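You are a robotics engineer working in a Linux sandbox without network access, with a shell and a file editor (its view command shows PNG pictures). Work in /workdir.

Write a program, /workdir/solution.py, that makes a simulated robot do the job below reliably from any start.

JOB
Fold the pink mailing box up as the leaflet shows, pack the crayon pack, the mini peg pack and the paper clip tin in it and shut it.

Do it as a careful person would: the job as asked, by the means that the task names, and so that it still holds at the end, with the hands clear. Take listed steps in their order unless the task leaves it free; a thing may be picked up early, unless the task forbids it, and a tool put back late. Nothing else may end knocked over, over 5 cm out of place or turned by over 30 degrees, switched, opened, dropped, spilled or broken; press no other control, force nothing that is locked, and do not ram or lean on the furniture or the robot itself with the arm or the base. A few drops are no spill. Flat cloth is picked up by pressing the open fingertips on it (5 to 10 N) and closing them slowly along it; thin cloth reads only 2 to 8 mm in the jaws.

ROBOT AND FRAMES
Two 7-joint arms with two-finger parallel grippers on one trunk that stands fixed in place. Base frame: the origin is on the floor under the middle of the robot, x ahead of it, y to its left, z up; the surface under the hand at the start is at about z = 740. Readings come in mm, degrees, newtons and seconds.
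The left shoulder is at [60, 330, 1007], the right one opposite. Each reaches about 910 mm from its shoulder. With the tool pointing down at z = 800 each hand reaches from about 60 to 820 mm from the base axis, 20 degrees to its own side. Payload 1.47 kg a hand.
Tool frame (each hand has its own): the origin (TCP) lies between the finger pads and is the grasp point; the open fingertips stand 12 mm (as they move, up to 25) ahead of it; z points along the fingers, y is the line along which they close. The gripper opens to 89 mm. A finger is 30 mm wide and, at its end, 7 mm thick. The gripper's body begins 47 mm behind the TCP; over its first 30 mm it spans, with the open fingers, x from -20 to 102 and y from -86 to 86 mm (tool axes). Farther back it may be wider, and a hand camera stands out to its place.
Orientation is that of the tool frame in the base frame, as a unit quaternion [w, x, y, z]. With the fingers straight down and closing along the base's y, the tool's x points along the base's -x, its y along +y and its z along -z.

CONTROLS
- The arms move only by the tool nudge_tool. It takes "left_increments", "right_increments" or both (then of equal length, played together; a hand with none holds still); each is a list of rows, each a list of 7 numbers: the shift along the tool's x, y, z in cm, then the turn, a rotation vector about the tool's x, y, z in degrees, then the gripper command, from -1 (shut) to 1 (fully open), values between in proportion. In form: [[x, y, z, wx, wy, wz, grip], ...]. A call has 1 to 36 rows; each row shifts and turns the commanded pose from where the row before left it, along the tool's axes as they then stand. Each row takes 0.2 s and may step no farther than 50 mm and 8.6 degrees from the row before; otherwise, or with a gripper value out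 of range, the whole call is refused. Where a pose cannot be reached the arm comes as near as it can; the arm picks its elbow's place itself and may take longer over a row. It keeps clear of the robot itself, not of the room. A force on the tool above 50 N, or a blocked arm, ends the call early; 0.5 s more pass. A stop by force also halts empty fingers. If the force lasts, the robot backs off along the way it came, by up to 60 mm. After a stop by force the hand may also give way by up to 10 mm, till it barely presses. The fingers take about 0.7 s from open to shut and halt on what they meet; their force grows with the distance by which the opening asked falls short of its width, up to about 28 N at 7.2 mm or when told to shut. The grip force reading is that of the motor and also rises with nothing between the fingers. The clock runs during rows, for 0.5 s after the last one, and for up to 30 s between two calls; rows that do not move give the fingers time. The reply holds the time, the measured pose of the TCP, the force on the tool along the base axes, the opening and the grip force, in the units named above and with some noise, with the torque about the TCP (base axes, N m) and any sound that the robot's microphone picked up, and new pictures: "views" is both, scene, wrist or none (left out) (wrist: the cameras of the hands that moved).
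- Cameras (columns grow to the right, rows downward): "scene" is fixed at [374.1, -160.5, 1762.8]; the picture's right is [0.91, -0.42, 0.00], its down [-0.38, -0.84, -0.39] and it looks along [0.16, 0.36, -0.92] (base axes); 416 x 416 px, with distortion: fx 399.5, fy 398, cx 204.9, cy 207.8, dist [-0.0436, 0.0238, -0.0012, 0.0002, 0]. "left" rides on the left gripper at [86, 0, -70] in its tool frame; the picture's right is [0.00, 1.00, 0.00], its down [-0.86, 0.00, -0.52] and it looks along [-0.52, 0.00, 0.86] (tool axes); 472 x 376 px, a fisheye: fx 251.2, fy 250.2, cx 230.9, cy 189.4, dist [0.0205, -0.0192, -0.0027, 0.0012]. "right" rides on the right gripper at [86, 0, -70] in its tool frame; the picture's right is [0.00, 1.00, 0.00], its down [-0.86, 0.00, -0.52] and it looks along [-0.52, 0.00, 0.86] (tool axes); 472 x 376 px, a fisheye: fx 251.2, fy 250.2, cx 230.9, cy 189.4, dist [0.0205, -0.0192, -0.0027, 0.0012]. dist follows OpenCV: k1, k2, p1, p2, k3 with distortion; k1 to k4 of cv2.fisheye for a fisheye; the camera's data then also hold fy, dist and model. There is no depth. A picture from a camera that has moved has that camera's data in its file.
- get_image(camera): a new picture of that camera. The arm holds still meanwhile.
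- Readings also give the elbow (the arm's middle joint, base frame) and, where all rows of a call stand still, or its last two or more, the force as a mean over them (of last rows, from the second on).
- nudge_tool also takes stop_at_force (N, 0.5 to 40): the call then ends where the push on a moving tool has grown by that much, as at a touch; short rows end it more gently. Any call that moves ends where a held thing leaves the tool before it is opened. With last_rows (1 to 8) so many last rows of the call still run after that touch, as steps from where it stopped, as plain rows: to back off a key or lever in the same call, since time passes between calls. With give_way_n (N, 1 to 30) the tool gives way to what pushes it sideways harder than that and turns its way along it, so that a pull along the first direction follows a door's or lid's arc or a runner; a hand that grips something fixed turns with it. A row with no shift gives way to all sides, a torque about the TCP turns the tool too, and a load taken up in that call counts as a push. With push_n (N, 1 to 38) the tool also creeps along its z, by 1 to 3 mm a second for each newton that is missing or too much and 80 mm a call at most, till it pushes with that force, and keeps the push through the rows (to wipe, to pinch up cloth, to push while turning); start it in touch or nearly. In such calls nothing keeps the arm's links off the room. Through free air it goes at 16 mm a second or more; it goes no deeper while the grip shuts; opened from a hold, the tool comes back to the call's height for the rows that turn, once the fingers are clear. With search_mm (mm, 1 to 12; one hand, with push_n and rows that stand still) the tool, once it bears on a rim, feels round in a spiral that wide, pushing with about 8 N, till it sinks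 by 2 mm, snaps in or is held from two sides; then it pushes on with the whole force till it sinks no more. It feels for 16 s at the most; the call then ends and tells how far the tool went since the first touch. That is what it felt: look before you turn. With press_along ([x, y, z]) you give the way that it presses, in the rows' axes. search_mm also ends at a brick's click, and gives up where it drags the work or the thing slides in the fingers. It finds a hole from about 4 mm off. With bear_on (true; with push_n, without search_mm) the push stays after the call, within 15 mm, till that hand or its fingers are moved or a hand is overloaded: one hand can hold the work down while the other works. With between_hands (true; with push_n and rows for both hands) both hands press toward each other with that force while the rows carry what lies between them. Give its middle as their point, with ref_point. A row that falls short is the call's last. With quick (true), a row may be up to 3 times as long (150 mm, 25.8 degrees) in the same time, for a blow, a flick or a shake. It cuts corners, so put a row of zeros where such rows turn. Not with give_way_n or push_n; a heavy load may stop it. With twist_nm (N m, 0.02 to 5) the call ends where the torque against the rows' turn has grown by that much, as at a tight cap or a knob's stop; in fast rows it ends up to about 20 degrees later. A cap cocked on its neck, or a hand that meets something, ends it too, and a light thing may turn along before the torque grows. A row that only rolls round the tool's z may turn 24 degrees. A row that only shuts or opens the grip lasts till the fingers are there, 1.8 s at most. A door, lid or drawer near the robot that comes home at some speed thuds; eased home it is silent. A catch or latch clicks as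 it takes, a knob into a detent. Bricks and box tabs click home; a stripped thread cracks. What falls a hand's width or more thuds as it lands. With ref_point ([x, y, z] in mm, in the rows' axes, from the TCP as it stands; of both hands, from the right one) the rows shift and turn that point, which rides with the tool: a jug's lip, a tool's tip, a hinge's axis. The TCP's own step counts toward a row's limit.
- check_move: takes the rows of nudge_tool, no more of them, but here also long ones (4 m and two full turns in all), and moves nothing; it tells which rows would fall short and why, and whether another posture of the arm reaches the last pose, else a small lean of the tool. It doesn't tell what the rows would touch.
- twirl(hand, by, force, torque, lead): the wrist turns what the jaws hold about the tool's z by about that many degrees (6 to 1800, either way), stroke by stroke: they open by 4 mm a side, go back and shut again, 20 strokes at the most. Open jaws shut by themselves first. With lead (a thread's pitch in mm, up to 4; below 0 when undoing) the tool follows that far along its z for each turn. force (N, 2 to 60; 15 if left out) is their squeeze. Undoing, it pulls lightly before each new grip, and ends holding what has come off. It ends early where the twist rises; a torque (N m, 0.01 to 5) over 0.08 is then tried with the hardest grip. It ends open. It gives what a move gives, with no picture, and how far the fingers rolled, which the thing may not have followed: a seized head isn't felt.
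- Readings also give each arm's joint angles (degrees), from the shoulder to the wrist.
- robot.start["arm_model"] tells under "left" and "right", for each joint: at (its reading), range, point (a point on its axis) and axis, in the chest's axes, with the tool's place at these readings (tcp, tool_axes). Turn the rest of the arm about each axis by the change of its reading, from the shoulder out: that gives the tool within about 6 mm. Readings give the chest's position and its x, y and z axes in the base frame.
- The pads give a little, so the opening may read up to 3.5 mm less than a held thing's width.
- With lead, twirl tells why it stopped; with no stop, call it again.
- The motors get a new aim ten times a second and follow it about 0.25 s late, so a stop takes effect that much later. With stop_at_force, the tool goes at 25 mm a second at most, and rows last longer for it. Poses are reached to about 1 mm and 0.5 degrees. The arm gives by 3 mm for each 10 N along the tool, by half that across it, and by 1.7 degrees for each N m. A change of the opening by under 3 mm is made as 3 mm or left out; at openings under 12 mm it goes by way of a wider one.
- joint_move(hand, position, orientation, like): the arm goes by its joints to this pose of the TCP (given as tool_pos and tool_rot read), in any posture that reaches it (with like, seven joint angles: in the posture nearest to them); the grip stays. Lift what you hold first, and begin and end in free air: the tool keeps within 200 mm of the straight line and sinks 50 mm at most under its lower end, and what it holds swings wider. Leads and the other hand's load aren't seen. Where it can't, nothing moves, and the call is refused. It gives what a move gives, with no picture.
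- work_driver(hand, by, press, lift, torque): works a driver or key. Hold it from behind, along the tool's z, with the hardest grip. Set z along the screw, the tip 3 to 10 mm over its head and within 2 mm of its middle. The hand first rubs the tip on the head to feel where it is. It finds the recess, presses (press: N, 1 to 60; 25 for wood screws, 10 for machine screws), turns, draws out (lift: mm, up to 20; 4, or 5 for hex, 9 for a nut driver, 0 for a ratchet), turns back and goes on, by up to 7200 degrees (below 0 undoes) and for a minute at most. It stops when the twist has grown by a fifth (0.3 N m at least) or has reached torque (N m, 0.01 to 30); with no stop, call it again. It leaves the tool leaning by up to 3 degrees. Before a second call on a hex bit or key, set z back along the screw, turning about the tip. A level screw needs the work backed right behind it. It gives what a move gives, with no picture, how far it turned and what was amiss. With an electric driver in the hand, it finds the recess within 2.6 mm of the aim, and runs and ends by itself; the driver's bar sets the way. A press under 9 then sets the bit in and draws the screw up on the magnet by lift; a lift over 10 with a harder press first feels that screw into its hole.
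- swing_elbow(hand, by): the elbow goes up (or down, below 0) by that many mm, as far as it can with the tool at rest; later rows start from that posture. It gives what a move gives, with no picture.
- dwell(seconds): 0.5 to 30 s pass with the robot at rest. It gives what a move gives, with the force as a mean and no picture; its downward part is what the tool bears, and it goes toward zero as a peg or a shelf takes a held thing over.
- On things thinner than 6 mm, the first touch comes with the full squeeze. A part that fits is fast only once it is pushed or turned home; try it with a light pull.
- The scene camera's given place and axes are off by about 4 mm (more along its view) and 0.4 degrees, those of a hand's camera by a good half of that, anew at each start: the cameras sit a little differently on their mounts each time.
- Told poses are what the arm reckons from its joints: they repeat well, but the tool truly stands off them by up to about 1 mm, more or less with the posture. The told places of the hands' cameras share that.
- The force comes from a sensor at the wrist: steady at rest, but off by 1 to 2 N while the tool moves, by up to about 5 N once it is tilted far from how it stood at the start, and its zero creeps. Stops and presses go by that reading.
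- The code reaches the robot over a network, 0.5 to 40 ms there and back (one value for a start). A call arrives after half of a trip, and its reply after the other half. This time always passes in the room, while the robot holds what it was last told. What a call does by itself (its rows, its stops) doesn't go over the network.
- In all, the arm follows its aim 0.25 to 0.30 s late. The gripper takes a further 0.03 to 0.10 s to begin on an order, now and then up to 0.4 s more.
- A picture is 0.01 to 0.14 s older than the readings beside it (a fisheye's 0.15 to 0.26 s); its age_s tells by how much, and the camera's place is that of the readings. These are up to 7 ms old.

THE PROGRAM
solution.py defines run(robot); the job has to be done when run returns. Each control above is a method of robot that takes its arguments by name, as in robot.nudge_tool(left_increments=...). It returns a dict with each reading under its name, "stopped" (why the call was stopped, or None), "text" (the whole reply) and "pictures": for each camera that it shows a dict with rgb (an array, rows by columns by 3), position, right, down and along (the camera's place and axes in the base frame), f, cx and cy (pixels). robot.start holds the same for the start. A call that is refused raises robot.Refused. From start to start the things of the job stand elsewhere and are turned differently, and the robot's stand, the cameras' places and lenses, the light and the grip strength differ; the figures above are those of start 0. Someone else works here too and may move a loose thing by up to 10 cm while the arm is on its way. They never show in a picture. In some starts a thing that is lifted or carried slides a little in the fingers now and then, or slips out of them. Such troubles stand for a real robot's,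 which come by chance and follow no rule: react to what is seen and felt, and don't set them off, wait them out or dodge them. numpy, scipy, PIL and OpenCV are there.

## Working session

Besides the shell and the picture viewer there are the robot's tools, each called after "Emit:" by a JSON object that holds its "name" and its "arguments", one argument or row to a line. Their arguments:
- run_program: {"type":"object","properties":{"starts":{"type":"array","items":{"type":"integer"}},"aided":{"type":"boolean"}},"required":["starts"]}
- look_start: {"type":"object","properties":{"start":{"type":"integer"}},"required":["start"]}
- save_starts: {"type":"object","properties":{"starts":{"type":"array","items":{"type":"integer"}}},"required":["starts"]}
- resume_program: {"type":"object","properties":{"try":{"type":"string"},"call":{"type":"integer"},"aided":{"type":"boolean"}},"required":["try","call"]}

Start 0 reads:
clock: 0.0
left_tool_pos: [441.2, 394.9, 1017.1]
left_tool_rot: [0.0, 0.0, 1.0, 0.0]
left_contact_force: [0.0, 0.0, 0.0]
left_torque: [0.0, 0.0, 0.0]
left_width: 88.8
left_gripper_force: 0.0
left_joint angles: [-47.1, -21.3, 32.4, 126.3, 11.8, 72.2, 159.8]
left_elbow: [36.0, 263.0, 1295.9]
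right_tool_pos: [386.9, -64.2, 1060.7]
right_tool_rot: [0.001, 0.001, 1.0, 0.001]
right_contact_force: [0.0, 0.0, 0.0]
right_torque: [0.0, 0.0, 0.0]
right_width: 88.8
right_gripper_force: 0.0
right_joint angles: [37.5, -11.4, 1.4, 113.7, 0.3, 77.5, -141.1]
right_elbow: [53.8, -333.1, 1304.9]
chest position: [-0.1, 0.1, 1007.1]
chest axes: [[1.0, 0.0, 0.0], [0.0, 1.0, 0.0], [0.0, 0.0, 1.0]]
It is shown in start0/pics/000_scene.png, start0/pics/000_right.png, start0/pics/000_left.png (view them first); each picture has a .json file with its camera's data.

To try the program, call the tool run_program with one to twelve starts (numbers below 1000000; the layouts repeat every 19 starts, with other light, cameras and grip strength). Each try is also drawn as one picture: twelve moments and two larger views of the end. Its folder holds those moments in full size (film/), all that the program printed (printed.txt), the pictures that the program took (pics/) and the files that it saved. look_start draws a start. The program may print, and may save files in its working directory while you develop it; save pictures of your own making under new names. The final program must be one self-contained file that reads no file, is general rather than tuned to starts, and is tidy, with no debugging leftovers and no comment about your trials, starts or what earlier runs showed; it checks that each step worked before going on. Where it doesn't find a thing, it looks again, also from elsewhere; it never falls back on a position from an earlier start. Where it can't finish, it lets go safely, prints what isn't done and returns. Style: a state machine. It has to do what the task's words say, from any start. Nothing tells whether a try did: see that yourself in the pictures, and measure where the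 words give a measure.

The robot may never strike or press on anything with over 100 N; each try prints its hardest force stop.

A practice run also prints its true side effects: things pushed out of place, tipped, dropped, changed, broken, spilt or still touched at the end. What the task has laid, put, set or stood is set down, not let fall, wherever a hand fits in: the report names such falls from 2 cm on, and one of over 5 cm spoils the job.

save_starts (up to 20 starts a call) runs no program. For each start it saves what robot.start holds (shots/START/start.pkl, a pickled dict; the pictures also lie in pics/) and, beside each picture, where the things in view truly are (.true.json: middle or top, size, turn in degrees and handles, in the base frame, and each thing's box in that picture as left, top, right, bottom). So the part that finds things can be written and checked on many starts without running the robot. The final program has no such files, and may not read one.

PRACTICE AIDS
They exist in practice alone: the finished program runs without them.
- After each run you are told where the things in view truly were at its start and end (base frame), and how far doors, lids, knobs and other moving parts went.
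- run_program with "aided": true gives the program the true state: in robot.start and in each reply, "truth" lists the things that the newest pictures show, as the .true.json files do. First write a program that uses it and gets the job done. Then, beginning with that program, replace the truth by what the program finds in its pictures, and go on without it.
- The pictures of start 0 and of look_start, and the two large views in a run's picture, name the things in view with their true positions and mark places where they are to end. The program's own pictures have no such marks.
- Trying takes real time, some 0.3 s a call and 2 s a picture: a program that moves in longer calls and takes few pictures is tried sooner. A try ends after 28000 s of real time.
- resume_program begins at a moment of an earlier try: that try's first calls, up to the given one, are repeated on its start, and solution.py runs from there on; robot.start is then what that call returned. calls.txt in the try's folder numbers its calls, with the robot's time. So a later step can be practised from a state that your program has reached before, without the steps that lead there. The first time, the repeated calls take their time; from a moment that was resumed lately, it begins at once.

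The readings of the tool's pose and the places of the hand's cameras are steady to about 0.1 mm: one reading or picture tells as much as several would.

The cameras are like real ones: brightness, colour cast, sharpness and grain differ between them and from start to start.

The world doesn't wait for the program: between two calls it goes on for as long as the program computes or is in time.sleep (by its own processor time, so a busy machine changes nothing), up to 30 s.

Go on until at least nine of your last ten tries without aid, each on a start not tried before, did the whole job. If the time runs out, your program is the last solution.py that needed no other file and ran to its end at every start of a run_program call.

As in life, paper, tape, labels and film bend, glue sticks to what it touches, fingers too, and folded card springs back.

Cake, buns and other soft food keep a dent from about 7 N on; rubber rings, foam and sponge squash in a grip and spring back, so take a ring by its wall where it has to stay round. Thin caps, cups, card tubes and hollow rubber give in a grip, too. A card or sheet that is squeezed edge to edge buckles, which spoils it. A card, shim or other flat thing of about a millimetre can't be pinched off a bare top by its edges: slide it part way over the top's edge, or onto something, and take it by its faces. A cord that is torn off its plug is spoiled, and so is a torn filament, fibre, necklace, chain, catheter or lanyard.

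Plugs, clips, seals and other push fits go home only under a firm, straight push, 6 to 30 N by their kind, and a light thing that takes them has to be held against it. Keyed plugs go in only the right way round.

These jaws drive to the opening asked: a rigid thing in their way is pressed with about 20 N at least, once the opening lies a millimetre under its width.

```bash
cd /workdir; ls -laR . | head -50; cat start0/pics/*.json; nproc; free -g; python3 -V; pip list 2>/dev/null
```

```text
.:
total 16
drwxr-xr-x  4 agent agent 4096 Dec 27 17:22 .
drwxr-xr-x 22 root  root  4096 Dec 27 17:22 ..
drwxr-xr-x  2 agent agent 4096 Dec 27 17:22 pics
drwxr-xr-x  3 agent agent 4096 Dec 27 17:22 start0

./pics:
total 8
drwxr-xr-x 2 agent agent 4096 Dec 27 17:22 .
drwxr-xr-x 4 agent agent 4096 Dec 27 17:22 ..

./start0:
total 12
drwxr-xr-x 3 agent agent 4096 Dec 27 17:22 .
drwxr-xr-x 4 agent agent 4096 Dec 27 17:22 ..
drwxr-xr-x 2 agent agent 4096 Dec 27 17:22 pics

./start0/pics:
total 800
drwxr-xr-x 2 agent agent   4096 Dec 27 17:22 .
drwxr-xr-x 3 agent agent   4096 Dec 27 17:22 ..
-rw-r--r-- 1 agent agent    269 Jan  1  1970 000_left.json
-rw-r--r-- 1 agent agent 240512 Jan  1  1970 000_left.png
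-rw-r--r-- 1 agent agent    270 Jan  1  1970 000_right.json
-rw-r--r-- 1 agent agent 298551 Jan  1  1970 000_right.png
-rw-r--r-- 1 agent agent    274 Jan  1  1970 000_scene.json
-rw-r--r-- 1 agent agent 254411 Jan  1  1970 000_scene.png
{"position": [355.6, 395.0, 1087.5], "right": [-0.0016, 1.0, 0.0007], "down": [0.855, 0.0009, 0.5186], "along": [0.5186, 0.0015, -0.8551], "f": 251.2, "cx": 230.9, "cy": 189.4, "fy": 250.2, "dist": [0.0205, -0.0192, -0.0027, 0.0012], "model": "fisheye", "age_s": 0.209}{"position": [301.2, -64.7, 1130.2], "right": [0.0003, 1.0, 0.0028], "down": [0.8547, -0.0017, 0.5191], "along": [0.5191, 0.0023, -0.8547], "f": 251.2, "cx": 230.9, "cy": 189.4, "fy": 250.2, "dist": [0.0205, -0.0192, -0.0027, 0.0012], "model": "fisheye", "age_s": 0.238}{"position": [374.1, -160.5, 1762.8], "right": [0.9094, -0.4159, 0.0], "down": [-0.3828, -0.8371, -0.3908], "along": [0.1625, 0.3554, -0.9205], "f": 399.5, "cx": 204.9, "cy": 207.8, "fy": 398.0, "dist": [-0.0436, 0.0238, -0.0012, 0.0002, 0], "model": "radial", "age_s": 0.1}2
               total        used        free      shared  buff/cache   available
Mem:               3           0           3           0           0           3
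Swap:              0           0           0
Python 3.13.15
```

View /workdir/start0/pics/000_scene.png

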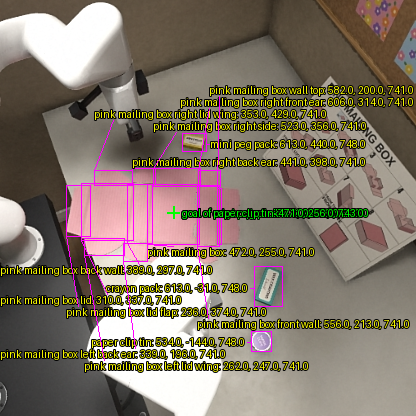

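View /workdir/start0/pics/000_right.png

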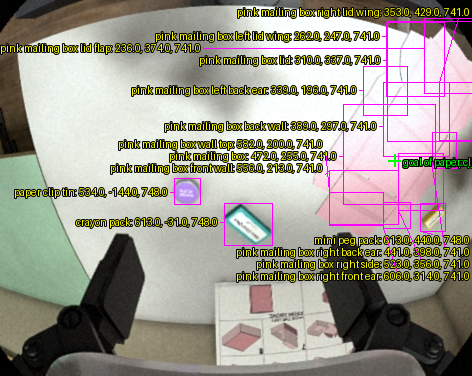

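View /workdir/start0/pics/000_left.png

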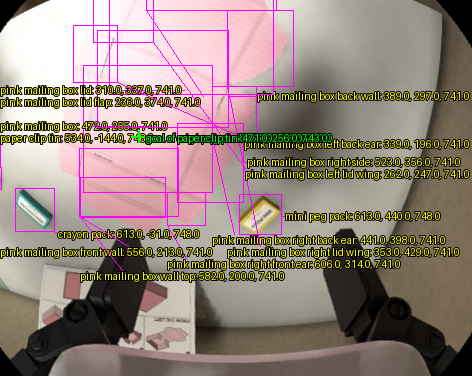

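Emit:
{"name": "save_starts", "arguments": {
  "starts": [0,1,2,3,4,5,6,7,8,9,10,11,12,13,14,15,16,17,18]
}}

```text
shots/0: start.pkl, pics/000_scene.true.json, pics/000_right.true.json, pics/000_left.true.json
shots/1: start.pkl, pics/000_scene.true.json, pics/000_right.true.json, pics/000_left.true.json
shots/2: start.pkl, pics/000_scene.true.json, pics/000_right.true.json, pics/000_left.true.json
shots/3: start.pkl, pics/000_scene.true.json, pics/000_right.true.json, pics/000_left.true.json
shots/4: start.pkl, pics/000_scene.true.json, pics/000_right.true.json, pics/000_left.true.json
shots/5: start.pkl, pics/000_scene.true.json, pics/000_right.true.json, pics/000_left.true.json
shots/6: start.pkl, pics/000_scene.true.json, pics/000_right.true.json, pics/000_left.true.json
shots/7: start.pkl, pics/000_scene.true.json, pics/000_right.true.json, pics/000_left.true.json
shots/8: start.pkl, pics/000_scene.true.json, pics/000_right.true.json, pics/000_left.true.json
shots/9: start.pkl, pics/000_scene.true.json, pics/000_right.true.json, pics/000_left.true.json
shots/10: start.pkl, pics/000_scene.true.json, pics/000_right.true.json, pics/000_left.true.json
shots/11: start.pkl, pics/000_scene.true.json, pics/000_right.true.json, pics/000_left.true.json
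shots/12: start.pkl, pics/000_scene.true.json, pics/000_right.true.json, pics/000_left.true.json
shots/13: start.pkl, pics/000_scene.true.json, pics/000_right.true.json, pics/000_left.true.json
shots/14: start.pkl, pics/000_scene.true.json, pics/000_right.true.json, pics/000_left.true.json
shots/15: start.pkl, pics/000_scene.true.json, pics/000_right.true.json, pics/000_left.true.json
shots/16: start.pkl, pics/000_scene.true.json, pics/000_right.true.json, pics/000_left.true.json
shots/17: start.pkl, pics/000_scene.true.json, pics/000_right.true.json, pics/000_left.true.json
shots/18: start.pkl, pics/000_scene.true.json, pics/000_right.true.json, pics/000_left.true.json
```

```bash
cd /workdir; ls shots/0 shots/0/pics; cat shots/0/pics/000_scene.true.json; echo; python3 -c "
import pickle
d=pickle.load(open('shots/0/start.pkl','rb'))
for k,v in d.items():
    if k!='pictures': print(k,':',v)
print(d['pictures'].keys(), d['pictures']['scene'].keys())
"; python3 -c "
import numpy,scipy,cv2,PIL;print(numpy.__version__,scipy.__version__,cv2.__version__,PIL.__version__)
try:
    import matplotlib;print('mpl')
except Exception as e: print(e)"
```

```text
shots/0:
pics
start.pkl

shots/0/pics:
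000_left.json
000_left.png
000_left.true.json
000_right.json
000_right.png
000_right.true.json
000_scene.json
000_scene.png
000_scene.true.json
{"time_s": 0.0, "things": [{"name": "pink mailing box", "centre": [472.0, 255.0, 741.0], "size": [173.0, 133.0, 3.0], "yaw": 63.0, "tilt": 0, "foot_top_z": [740.0, 743.0], "box": [147, 184, 199, 244]}, {"name": "crayon pack", "centre": [613.0, -31.0, 748.0], "size": [92.0, 44.0, 16.0], "yaw": -136.0, "tilt": 0, "foot_top_z": [740.0, 756.0], "box": [254, 266, 282, 306]}, {"name": "pink mailing box inside", "top": [471.0, 256.0, 743.0], "size": [146.0, 96.0], "yaw": 63.0}, {"name": "mini peg pack", "centre": [613.0, 440.0, 748.0], "size": [62.0, 40.0, 16.0], "yaw": -38.0, "tilt": 0, "foot_top_z": [740.0, 756.0], "box": [182, 133, 206, 151]}, {"name": "paper clip tin", "centre": [534.0, -144.0, 748.0], "size": [48.0, 48.0, 16.0], "yaw": -92.0, "tilt": 0, "foot_top_z": [740.0, 756.0], "box": [251, 331, 271, 351]}, {"name": "pink mailing box right back ear", "centre": [441.0, 398.0, 741.0], "handles": [[418.0, 404.0, 741.0]], "moves": "turns", "axis": [0.45, 0.89, 0.0], "pivot": [467.0, 385.0, 741.0], "now": 0.0, "shut_open": [90.0, 0.0], "box": [132, 168, 155, 184]}, {"name": "pink mailing box right side", "centre": [523.0, 356.0, 741.0], "moves": "turns", "axis": [0.89, -0.45, 0.0], "pivot": [511.0, 332.0, 741.0], "now": -0.0, "shut_open": [90.0, 0.0], "box": [153, 168, 200, 186]}, {"name": "pink mailing box right lid wing", "centre": [353.0, 429.0, 741.0], "handles": [[350.0, 450.0, 741.0]], "moves": "turns", "axis": [0.89, -0.45, 0.0], "pivot": [347.0, 410.0, 741.0], "now": 0.0, "shut_open": [90.0, 0.0], "box": [94, 170, 132, 185]}, {"name": "pink mailing box back wall", "centre": [389.0, 297.0, 741.0], "moves": "turns", "axis": [0.45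, 0.89, 0.0], "pivot": [413.0, 285.0, 741.0], "now": -0.0, "shut_open": [90.0, 0.0], "box": [127, 184, 152, 243]}, {"name": "pink mailing box lid", "centre": [310.0, 337.0, 741.0], "moves": "turns", "axis": [0.45, 0.89, 0.0], "pivot": [365.0, 309.0, 741.0], "now": -0.0, "shut_open": [90.0, 0.0], "box": [81, 183, 133, 240]}, {"name": "pink mailing box right front ear", "centre": [606.0, 314.0, 741.0], "handles": [[624.0, 300.0, 741.0]], "moves": "turns", "axis": [-0.45, -0.89, 0.0], "pivot": [580.0, 328.0, 741.0], "now": -0.0, "shut_open": [90.0, 0.0], "box": [198, 170, 220, 186]}, {"name": "pink mailing box lid flap", "centre": [236.0, 374.0, 741.0], "handles": [[223.0, 381.0, 741.0]], "moves": "turns", "axis": [0.45, 0.89, 0.0], "pivot": [256.0, 364.0, 741.0], "now": 0.0, "shut_open": [90.0, 0.0], "box": [66, 185, 90, 236]}, {"name": "pink mailing box front wall", "centre": [556.0, 213.0, 741.0], "moves": "turns", "axis": [-0.45, -0.89, 0.0], "pivot": [532.0, 225.0, 741.0], "now": -0.0, "shut_open": [90.0, 0.0], "box": [197, 185, 219, 246]}, {"name": "pink mailing box left back ear", "centre": [339.0, 196.0, 741.0], "handles": [[323.0, 215.0, 741.0]], "moves": "turns", "axis": [0.45, 0.89, 0.0], "pivot": [365.0, 182.0, 741.0], "now": 0.0, "shut_open": [90.0, 0.0], "box": [123, 243, 147, 261]}, {"name": "pink mailing box left lid wing", "centre": [262.0, 247.0, 741.0], "handles": [[243.0, 238.0, 741.0]], "moves": "turns", "axis": [-0.89, 0.45, 0.0], "pivot": [273.0, 264.0, 741.0], "now": 0.0, "shut_open": [90.0, 0.0], "box": [84, 238, 124, 255]}, {"name": "pink mailing box wall top", "centre": [582.0, 200.0, 741.0], "moves": "turns", "axis": [-0.45, -0.89, 0.0], "pivot": [579.0, 201.0, 741.0], "now": -0.0, "shut_open": [90.0, 0.0], "box": [217, 188, 221, 244]}]}
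stopped : None
text : clock: 0.0
left_tool_pos: [441.2, 394.9, 1017.1]
left_tool_rot: [0.0, 0.0, 1.0, 0.0]
left_contact_force: [0.0, 0.0, 0.0]
left_torque: [0.0, 0.0, 0.0]
left_width: 88.8
left_gripper_force: 0.0
left_joint angles: [-47.1, -21.3, 32.4, 126.3, 11.8, 72.2, 159.8]
left_elbow: [36.0, 263.0, 1295.9]
right_tool_pos: [386.9, -64.2, 1060.7]
right_tool_rot: [0.001, 0.001, 1.0, 0.001]
right_contact_force: [0.0, 0.0, 0.0]
right_torque: [0.0, 0.0, 0.0]
right_width: 88.8
right_gripper_force: 0.0
right_joint angles: [37.5, -11.4, 1.4, 113.7, 0.3, 77.5, -141.1]
right_elbow: [53.8, -333.1, 1304.9]
chest position: [-0.1, 0.1, 1007.1]
chest axes: [[1.0, 0.0, 0.0], [0.0, 1.0, 0.0], [0.0, 0.0, 1.0]]
clock : 0.0
left_tool_pos : [441.2, 394.9, 1017.1]
left_tool_rot : [0.0, 0.0, 1.0, 0.0]
left_contact_force : [0.0, 0.0, 0.0]
left_torque : [0.0, 0.0, 0.0]
left_width : 88.8
left_gripper_force : 0.0
left_joint angles : [-47.1, -21.3, 32.4, 126.3, 11.8, 72.2, 159.8]
left_elbow : [36.0, 263.0, 1295.9]
right_tool_pos : [386.9, -64.2, 1060.7]
right_tool_rot : [0.001, 0.001, 1.0, 0.001]
right_contact_force : [0.0, 0.0, 0.0]
right_torque : [0.0, 0.0, 0.0]
right_width : 88.8
right_gripper_force : 0.0
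right_joint angles : [37.5, -11.4, 1.4, 113.7, 0.3, 77.5, -141.1]
right_elbow : [53.8, -333.1, 1304.9]
chest position : [-0.1, 0.1, 1007.1]
chest axes : [[1.0, 0.0, 0.0], [0.0, 1.0, 0.0], [0.0, 0.0, 1.0]]
arm_model : {'left': {'at': [-47.14, -21.3, 32.4, 126.34, 11.82, 72.23, 159.83], 'range': [[-175.0, 175.0], [-116.0, 118.0], [-175.0, 175.0], [-3.0, 181.0], [-175.0, 175.0], [-95.0, 178.0], [-175.0, 175.0]], 'point': [[60.0, 330.0, 0.0], [60.0, 330.0, 0.0], [-12.4, 252.0, 273.0], [36.3, 263.1, 289.1], [369.6, 368.8, 256.9], [369.6, 368.8, 256.9], [441.0, 395.0, 159.9]], 'axis': [[0.0, 0.0, -1.0], [-0.733, 0.6802, 0.0], [0.2471, 0.2663, -0.9317], [-0.2793, 0.9403, 0.1947], [-0.8939, -0.3287, 0.3049], [-0.3452, 0.9385, -0.0005], [-0.0005, 0.0003, 1.0]], 'slides': [False, False, False, False, False, False, False], 'tcp': [441.1, 394.9, 10.1], 'tool_axes': [[-1.0, -0.0005, -0.0005], [-0.0005, 1.0, -0.0003], [0.0005, -0.0003, -1.0]]}, 'right': {'at': [37.52, -11.41, 1.4, 113.74, 0.32, 77.53, -141.07], 'range': [[-175.0, 175.0], [-116.0, 118.0], [-175.0, 175.0], [-3.0, 181.0], [-175.0, 175.0], [-95.0, 178.0], [-175.0, 175.0]], 'point': [[60.0, -330.0, 0.0], [60.0, -330.0, 0.0], [14.0, -365.3, 287.2], [54.1, -332.9, 297.6], [327.3, -112.4, 300.1], [327.3, -112.4, 300.1], [386.7, -64.6, 203.3]], 'axis': [[0.0, 0.0, 1.0], [-0.6091, 0.7931, 0.0], [-0.1569, -0.1205, 0.9802], [-0.6279, 0.7783, -0.0048], [0.761, 0.6126, -0.2136], [-0.627, 0.779, 0.0006], [0.0014, 0.0019, -1.0]], 'slides': [False, False, False, False, False, False, False], 'tcp': [386.9, -64.3, 53.5], 'tool_axes': [[-1.0, 0.0017, -0.0014], [0.0017, 1.0, 0.0019], [0.0014, 0.0019, -1.0]]}}
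dict_keys(['scene', 'right', 'left']) dict_keys(['position', 'right', 'down', 'along', 'f', 'cx', 'cy', 'fy', 'dist', 'model', 'age_s', 'rgb'])
2.3.5 1.16.1 4.12.0 12.3.0
No module named 'matplotlib'
```

```bash
cd /workdir; mkdir -p v; python3 -c "
import cv2,numpy as np
for c in ['scene','left','right']:
    im=cv2.imread(f'shots/0/pics/000_{c}.png')
    cv2.imwrite(f'v/s0_{c}.png',cv2.resize(im,None,fx=2.5,fy=2.5,interpolation=cv2.INTER_CUBIC))
ims=[cv2.imread(f'shots/{i}/pics/000_scene.png') for i in range(19)]
ims.append(ims[0]*0)
cv2.imwrite('v/all_a.png',np.vstack([np.hstack(ims[r*4:r*4+4]) for r in range(3)]))
cv2.imwrite('v/all_b.png',np.vstack([np.hstack(ims[r*4:r*4+4]) for r in range(3,5)]))
"
python3 -c "
import json,pickle
for i in range(19):
    th={}
    for c in ['scene','left','right']:
        for t in json.load(open(f'shots/{i}/pics/000_{c}.true.json'))['things']: th[t['name']]=t
    d=pickle.load(open(f'shots/{i}/start.pkl','rb'))
    print(i,d['left_tool_pos'],d['right_tool_pos'],d['chest position'],d['pictures']['scene']['position'])
    for n,t in th.items():
        if 'size' in t: print('   ',n,t.get('centre',t.get('top')),t['size'],t['yaw'])
"
```

```text
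0 [441.2, 394.9, 1017.1] [386.9, -64.2, 1060.7] [-0.1, 0.1, 1007.1] [ 374.1 -160.5 1762.8]
    pink mailing box [472.0, 255.0, 741.0] [173.0, 133.0, 3.0] 63.0
    crayon pack [613.0, -31.0, 748.0] [92.0, 44.0, 16.0] -136.0
    pink mailing box inside [471.0, 256.0, 743.0] [146.0, 96.0] 63.0
    mini peg pack [613.0, 440.0, 748.0] [62.0, 40.0, 16.0] -38.0
    paper clip tin [534.0, -144.0, 748.0] [48.0, 48.0, 16.0] -92.0
1 [603.5, 215.2, 978.8] [407.2, -219.9, 1082.5] [-0.0, 0.1, 1006.8] [  41.6 -781.1 1166.8]
    pink mailing box [503.0, 45.0, 741.0] [173.0, 133.0, 3.0] 84.0
    crayon pack [651.0, -227.0, 748.0] [92.0, 44.0, 16.0] 111.0
    pink mailing box inside [501.0, 45.0, 743.0] [146.0, 96.0] 84.0
    mini peg pack [633.0, 335.0, 748.0] [62.0, 40.0, 16.0] -12.0
    paper clip tin [834.0, -315.0, 748.0] [48.0, 48.0, 16.0] -79.0
    box leaflet [817.0, 74.0, 873.0] [420.0, 193.0, 265.0] -82.0
2 [432.3, 164.8, 1008.5] [443.7, -132.0, 981.8] [-0.0, 0.2, 1006.8] [  30.4 -831.  1520.3]
    pink mailing box [573.0, 132.0, 741.0] [173.0, 133.0, 3.0] 7.0
    crayon pack [728.0, -230.0, 748.0] [92.0, 44.0, 16.0] -30.0
    pink mailing box inside [573.0, 134.0, 743.0] [146.0, 96.0] 7.0
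    mini peg pack [802.0, 112.0, 748.0] [62.0, 40.0, 16.0] 176.0
    paper clip tin [769.0, -43.0, 748.0] [48.0, 48.0, 16.0] 158.0
3 [388.3, 53.5, 1064.2] [412.4, -366.2, 1028.3] [0.0, 0.1, 1006.9] [ 359.3  380.7 1524.5]
    pink mailing box [575.0, -143.0, 741.0] [173.0, 133.0, 3.0] 92.0
    crayon pack [505.0, -380.0, 748.0] [92.0, 44.0, 16.0] -167.0
    pink mailing box inside [573.0, -143.0, 743.0] [146.0, 96.0] 92.0
    mini peg pack [512.0, 80.0, 748.0] [62.0, 40.0, 16.0] 168.0
    paper clip tin [637.0, -360.0, 748.0] [48.0, 48.0, 16.0] 62.0
4 [435.8, 155.6, 1025.3] [424.8, -184.8, 1075.7] [0.0, 0.0, 1007.0] [  114.4 -1017.2  1507.3]
    pink mailing box [529.0, 113.0, 741.0] [173.0, 133.0, 3.0] 58.0
    crayon pack [619.0, -254.0, 748.0] [92.0, 44.0, 16.0] -44.0
    pink mailing box inside [527.0, 114.0, 743.0] [146.0, 96.0] 58.0
    mini peg pack [781.0, 269.0, 748.0] [62.0, 40.0, 16.0] -28.0
    paper clip tin [505.0, -256.0, 748.0] [48.0, 48.0, 16.0] 33.0
5 [432.4, 166.1, 1075.8] [431.9, -163.8, 1023.8] [0.2, -0.0, 1007.1] [ 275.7 -868.5 1790.3]
    pink mailing box [603.0, 44.0, 741.0] [173.0, 133.0, 3.0] 75.0
    crayon pack [783.0, -307.0, 748.0] [92.0, 44.0, 16.0] -25.0
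    pink mailing box inside [602.0, 44.0, 743.0] [146.0, 96.0] 75.0
    mini peg pack [622.0, 288.0, 748.0] [62.0, 40.0, 16.0] -5.0
    paper clip tin [566.0, -181.0, 748.0] [48.0, 48.0, 16.0] -94.0
6 [483.7, 371.3, 1029.8] [385.6, -68.1, 1075.7] [0.1, 0.0, 1007.1] [ 350.4 -461.3 1631.3]
    pink mailing box [471.0, 188.0, 741.0] [173.0, 133.0, 3.0] 137.0
    crayon pack [665.0, -104.0, 748.0] [92.0, 44.0, 16.0] 10.0
    pink mailing box inside [470.0, 187.0, 743.0] [146.0, 96.0] 137.0
    mini peg pack [512.0, 443.0, 748.0] [62.0, 40.0, 16.0] 64.0
    paper clip tin [594.0, -291.0, 748.0] [48.0, 48.0, 16.0] -118.0
7 [478.0, 238.1, 983.5] [439.7, -145.2, 1020.0] [-0.1, 0.1, 1007.1] [ 313.4 -509.9 1498.2]
    pink mailing box [611.0, 41.0, 741.0] [173.0, 133.0, 3.0] 101.0
    crayon pack [851.0, -145.0, 748.0] [92.0, 44.0, 16.0] -114.0
    pink mailing box inside [610.0, 41.0, 743.0] [146.0, 96.0] 101.0
    mini peg pack [691.0, 369.0, 748.0] [62.0, 40.0, 16.0] -127.0
    paper clip tin [720.0, -217.0, 748.0] [48.0, 48.0, 16.0] -105.0
8 [445.0, 126.3, 1050.9] [312.6, -640.6, 1016.3] [0.1, -0.2, 1006.9] [ 226.7 -720.7 1684.7]
    pink mailing box [583.0, -61.0, 741.0] [173.0, 133.0, 3.0] 114.0
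    crayon pack [815.0, -297.0, 748.0] [92.0, 44.0, 16.0] 144.0
    pink mailing box inside [582.0, -61.0, 743.0] [146.0, 96.0] 114.0
    mini peg pack [651.0, 208.0, 748.0] [62.0, 40.0, 16.0] -75.0
    paper clip tin [710.0, -253.0, 748.0] [48.0, 48.0, 16.0] 119.0
9 [558.7, 345.3, 993.4] [452.6, -96.5, 1013.4] [-0.1, -0.0, 1007.2] [ 321.7 -538.3 1497.2]
    pink mailing box [535.0, 209.0, 741.0] [173.0, 133.0, 3.0] 83.0
    crayon pack [569.0, -238.0, 748.0] [92.0, 44.0, 16.0] 150.0
    pink mailing box inside [534.0, 209.0, 743.0] [146.0, 96.0] 83.0
    mini peg pack [721.0, 411.0, 748.0] [62.0, 40.0, 16.0] 163.0
    paper clip tin [684.0, -57.0, 748.0] [48.0, 48.0, 16.0] -110.0
10 [449.9, 109.4, 1031.6] [486.3, -320.0, 1024.7] [-0.0, -0.0, 1007.0] [  310.1 -1343.4  1926.3]
    pink mailing box [453.0, -26.0, 741.0] [173.0, 133.0, 3.0] -148.0
    crayon pack [502.0, -369.0, 748.0] [92.0, 44.0, 16.0] 1.0
    pink mailing box inside [454.0, -27.0, 743.0] [146.0, 96.0] -148.0
    mini peg pack [571.0, 352.0, 748.0] [62.0, 40.0, 16.0] 95.0
    paper clip tin [641.0, -339.0, 748.0] [48.0, 48.0, 16.0] 34.0
11 [444.2, 129.8, 1022.6] [416.7, -201.6, 1032.5] [0.1, 0.0, 1007.2] [ 236.   564.3 1617.8]
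    pink mailing box [465.0, -10.0, 741.0] [173.0, 133.0, 3.0] 88.0
    crayon pack [601.0, -243.0, 748.0] [92.0, 44.0, 16.0] 169.0
    pink mailing box inside [463.0, -10.0, 743.0] [146.0, 96.0] 88.0
    mini peg pack [699.0, 345.0, 748.0] [62.0, 40.0, 16.0] 152.0
    paper clip tin [719.0, -213.0, 748.0] [48.0, 48.0, 16.0] 115.0
12 [425.6, 182.2, 1080.1] [412.6, -209.9, 1029.5] [0.0, 0.1, 1006.9] [ 167.1 -782.8 1441.8]
    pink mailing box [487.0, 77.0, 741.0] [173.0, 133.0, 3.0] 23.0
    crayon pack [574.0, -441.0, 748.0] [92.0, 44.0, 16.0] 130.0
    pink mailing box inside [486.0, 79.0, 743.0] [146.0, 96.0] 23.0
    mini peg pack [645.0, 289.0, 748.0] [62.0, 40.0, 16.0] -145.0
    paper clip tin [749.0, -334.0, 748.0] [48.0, 48.0, 16.0] -139.0
13 [471.8, 221.9, 991.5] [577.2, -242.1, 979.9] [-0.0, -0.0, 1007.0] [ 119.7  312.1 2015.7]
    pink mailing box [467.0, -1.0, 741.0] [173.0, 133.0, 3.0] 107.0
    crayon pack [670.0, -227.0, 748.0] [92.0, 44.0, 16.0] -103.0
    pink mailing box inside [466.0, -1.0, 743.0] [146.0, 96.0] 107.0
    mini peg pack [730.0, 276.0, 748.0] [62.0, 40.0, 16.0] -81.0
    paper clip tin [743.0, -54.0, 748.0] [48.0, 48.0, 16.0] 173.0
14 [415.9, 201.8, 1082.3] [484.5, -220.7, 975.0] [-0.2, 0.1, 1007.0] [ 474.3 -732.3 1395.8]
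    pink mailing box [634.0, 71.0, 741.0] [173.0, 133.0, 3.0] 102.0
    crayon pack [671.0, -168.0, 748.0] [92.0, 44.0, 16.0] 38.0
    pink mailing box inside [633.0, 71.0, 743.0] [146.0, 96.0] 102.0
    mini peg pack [587.0, 368.0, 748.0] [62.0, 40.0, 16.0] 28.0
    paper clip tin [610.0, -335.0, 748.0] [48.0, 48.0, 16.0] 115.0
15 [408.7, 216.6, 1053.1] [431.6, -166.9, 1058.2] [-0.0, -0.0, 1006.9] [ 384.6 -619.6 1334.4]
    pink mailing box [594.0, 40.0, 741.0] [173.0, 133.0, 3.0] 84.0
    crayon pack [647.0, -191.0, 748.0] [92.0, 44.0, 16.0] 109.0
    pink mailing box inside [592.0, 41.0, 743.0] [146.0, 96.0] 84.0
    mini peg pack [557.0, 456.0, 748.0] [62.0, 40.0, 16.0] -173.0
    paper clip tin [742.0, -158.0, 748.0] [48.0, 48.0, 16.0] -10.0
16 [479.9, 235.6, 990.0] [433.4, -162.9, 1043.2] [-0.0, 0.0, 1007.0] [ 302.1 -618.  1434.7]
    pink mailing box [497.0, 69.0, 741.0] [173.0, 133.0, 3.0] 37.0
    crayon pack [590.0, -201.0, 748.0] [92.0, 44.0, 16.0] 91.0
    pink mailing box inside [496.0, 71.0, 743.0] [146.0, 96.0] 37.0
    mini peg pack [682.0, 274.0, 748.0] [62.0, 40.0, 16.0] -118.0
    paper clip tin [675.0, -126.0, 748.0] [48.0, 48.0, 16.0] -38.0
17 [422.3, 190.9, 1013.2] [407.0, -220.0, 1073.8] [-0.1, -0.1, 1007.1] [ 327.5   29.6 1766.7]
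    pink mailing box [595.0, 8.0, 741.0] [173.0, 133.0, 3.0] 4.0
    crayon pack [551.0, -288.0, 748.0] [92.0, 44.0, 16.0] -48.0
    pink mailing box inside [595.0, 10.0, 743.0] [146.0, 96.0] 4.0
    mini peg pack [603.0, 374.0, 748.0] [62.0, 40.0, 16.0] -173.0
    paper clip tin [866.0, -221.0, 748.0] [48.0, 48.0, 16.0] 48.0
18 [423.0, 188.5, 1041.5] [439.1, -148.5, 1023.3] [-0.1, -0.1, 1007.0] [ 110.7 -836.7 1654.4]
    pink mailing box [606.0, 52.0, 741.0] [173.0, 133.0, 3.0] 12.0
    crayon pack [566.0, -215.0, 748.0] [92.0, 44.0, 16.0] -56.0
    pink mailing box inside [606.0, 54.0, 743.0] [146.0, 96.0] 12.0
    mini peg pack [466.0, 426.0, 748.0] [62.0, 40.0, 16.0] -162.0
    paper clip tin [442.0, -239.0, 748.0] [48.0, 48.0, 16.0] -152.0
```

View /workdir/v/s0_scene.png

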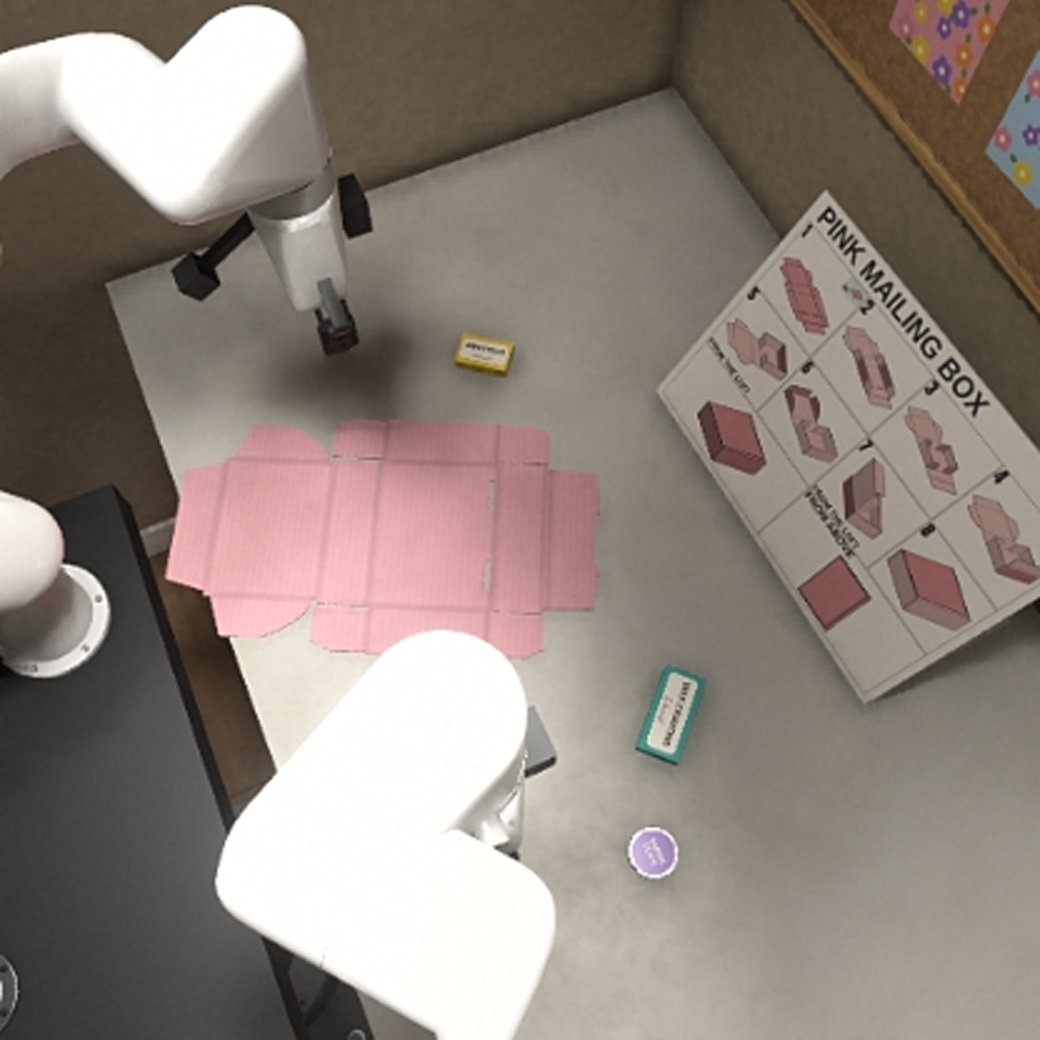

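View /workdir/v/s0_left.png

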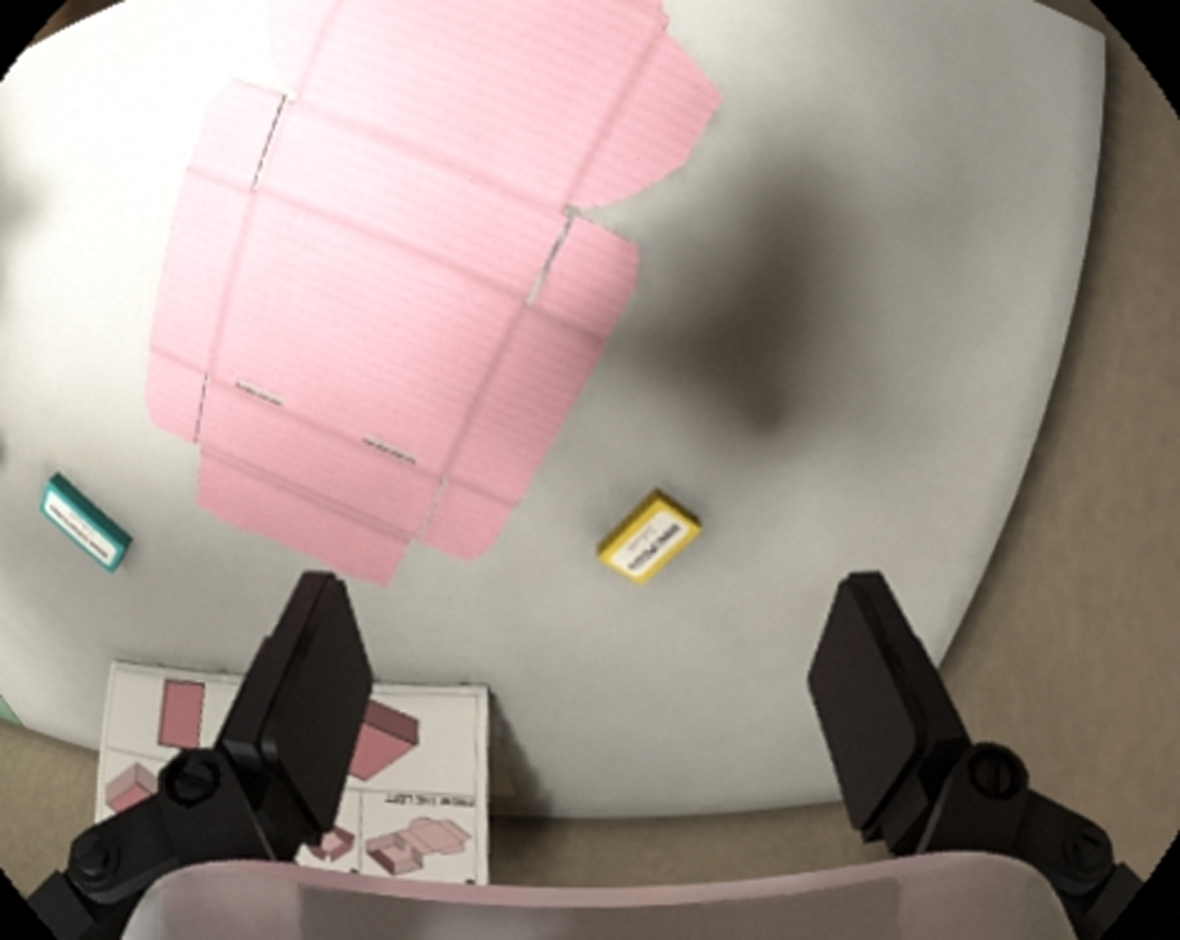

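View /workdir/v/all_a.png

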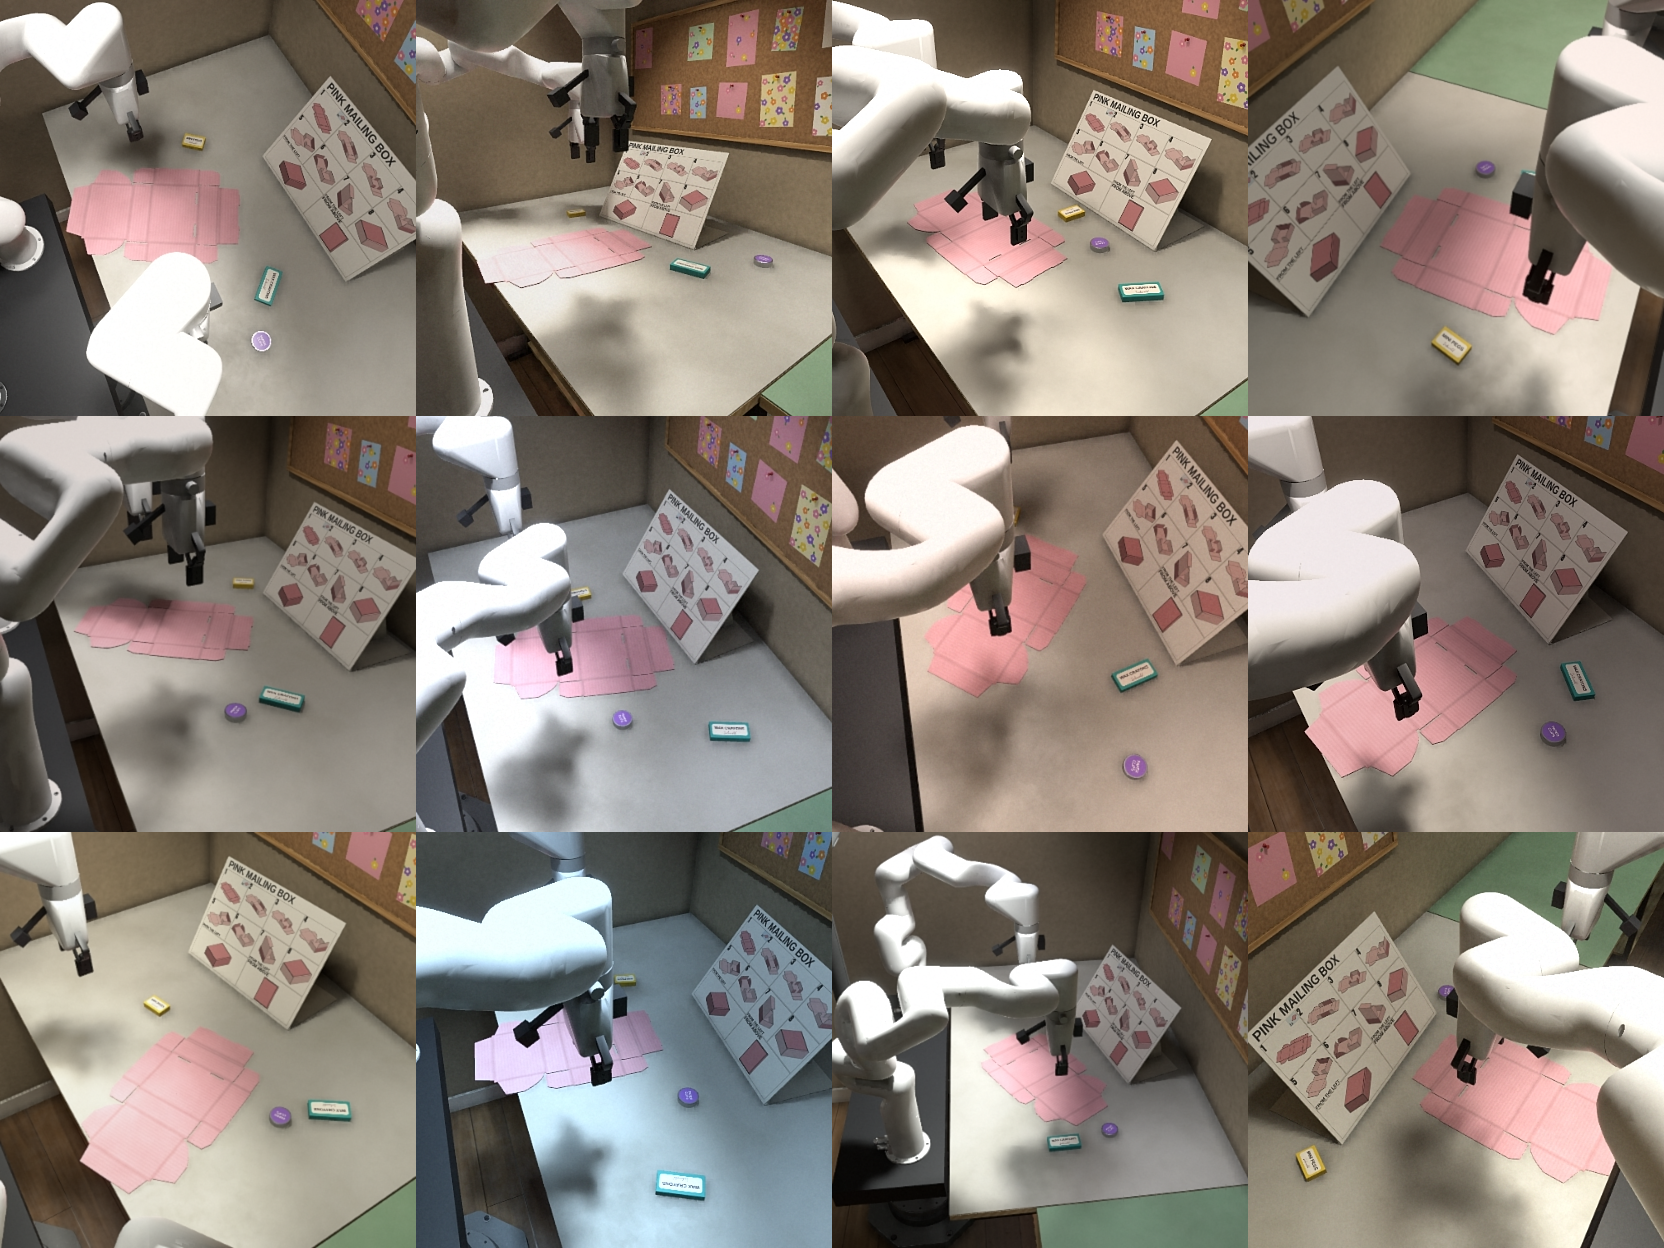

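View /workdir/v/all_b.png

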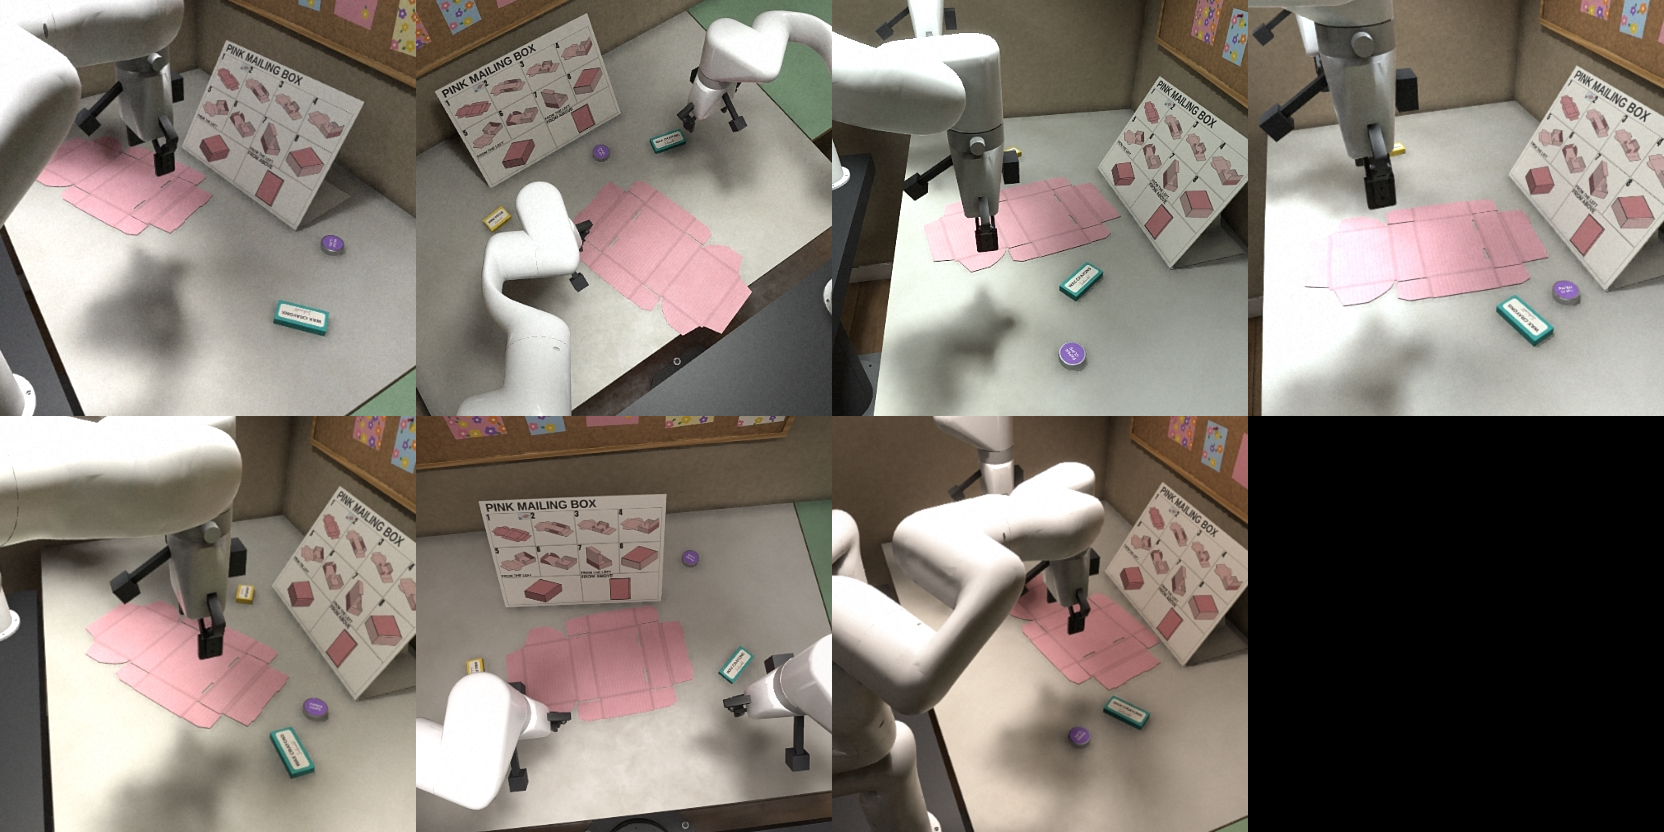

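```bash
mkdir -p /workdir/dev; cd /workdir/dev; cat > lib0.py <<'EOF'
import numpy as np, cv2, json, time
from scipy.spatial.transform import Rotation as Rot, Slerp
np.set_printoptions(precision=1, suppress=True, linewidth=200)
def q2R(q): return Rot.from_quat([q[1],q[2],q[3],q[0]]).as_matrix()
def R2q(R):
    q=Rot.from_matrix(R).as_quat(); return [float(q[3]),float(q[0]),float(q[1]),float(q[2])]
def rv(axis,deg):
    a=np.array(axis,float); return Rot.from_rotvec(a/np.linalg.norm(a)*np.radians(deg)).as_matrix()
DOWN=np.diag([-1.,1,-1])
def unit(v):
    v=np.array(v,float); return v/np.linalg.norm(v)
def frame(z,y):
    z=unit(z); y=np.array(y,float); y=unit(y-z*(y@z)); return np.column_stack([np.cross(y,z),y,z])
class Bot:
    def __init__(s,robot):
        s.r=robot; s.last=robot.start; s.truth={}
        s.grip={h:min(1,robot.start[h+'_width']/44.5-1) for h in ('left','right')}
        s.take(robot.start)
    def take(s,rep):
        if 'left_tool_pos' in rep: s.last=rep
        for t in rep.get('truth',[]) or []: s.truth[t['name']]=t
        return rep
    def pose(s,h): return np.array(s.last[h+'_tool_pos'],float), q2R(s.last[h+'_tool_rot'])
    def force(s,h): return np.array(s.last[h+'_contact_force'],float)
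    def rows(s,h,way,step=40.,ang=8.):
        p,R=s.pose(h); out=[]; g=s.grip[h]
        for w in way:
            p1=p if w[0] is None else np.array(w[0],float); R1=R if w[1] is None else w[1]
            if len(w)>2 and w[2] is not None: g=w[2]
            r=Rot.from_matrix(R.T@R1).as_rotvec(degrees=True)
            n=max(1,int(np.ceil(max(np.linalg.norm(p1-p)/step,np.linalg.norm(r)/ang))))
            d=(p1-p)/n; dR=Rot.from_rotvec(r/n,degrees=True).as_matrix()
            for i in range(n):
                out.append([float(x) for x in [*(R.T@d/10),*(r/n),g]]); R=R@dR
            p,R=p1,R1
        s.grip[h]=g
        return out
    def go(s,h,way,step=40.,ang=8.,**kw):
        rows=s.rows(h,way,step,ang)
        for i in range(0,len(rows),36):
            rep=s.take(s.r.nudge_tool(**{h+'_increments':rows[i:i+36]},**kw))
            if rep['stopped']: print('STOP',h,rep['stopped']); break
        return rep
    def pic(s,cam):
        rep=s.take(s.r.get_image(camera=cam)); return rep['pictures'][cam]
    def show(s,h,tag=''):
        print(tag,h,'t',s.last['clock'],'p',s.pose(h)[0],'F',s.force(h),'T',s.last[h+'_torque'],'w',s.last[h+'_width'],'gf',s.last[h+'_gripper_force'])
EOF
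cat > mk.sh <<'EOF'
#!/bin/bash
cd /workdir/dev; cat "$@" > /workdir/solution.py; python3 -m py_compile /workdir/solution.py && echo built
EOF
chmod +x mk.sh
cat > e1.py <<'EOF'
def run(robot):
    import os,sys
    print(os.getcwd(), os.listdir('.'))
    b=Bot(robot)
    print(robot.start.get('truth'))
    b.go('left',[([400,400,1050],DOWN)])
    for p,t in [([560,74,1000],60),([660,-30,960],65),([680,170,960],65),([700,-30,1000],65),([720,170,1000],65)]:
        R=rv([0,0,1],8)@rv([0,1,0],-t)@DOWN
        rep=b.go('right',[(p,R,1)],views='wrist'); b.show('right')
    print(rep['text'])
    print(rep.keys())
EOF
./mk.sh lib0.py e1.py
```

```text
built
```

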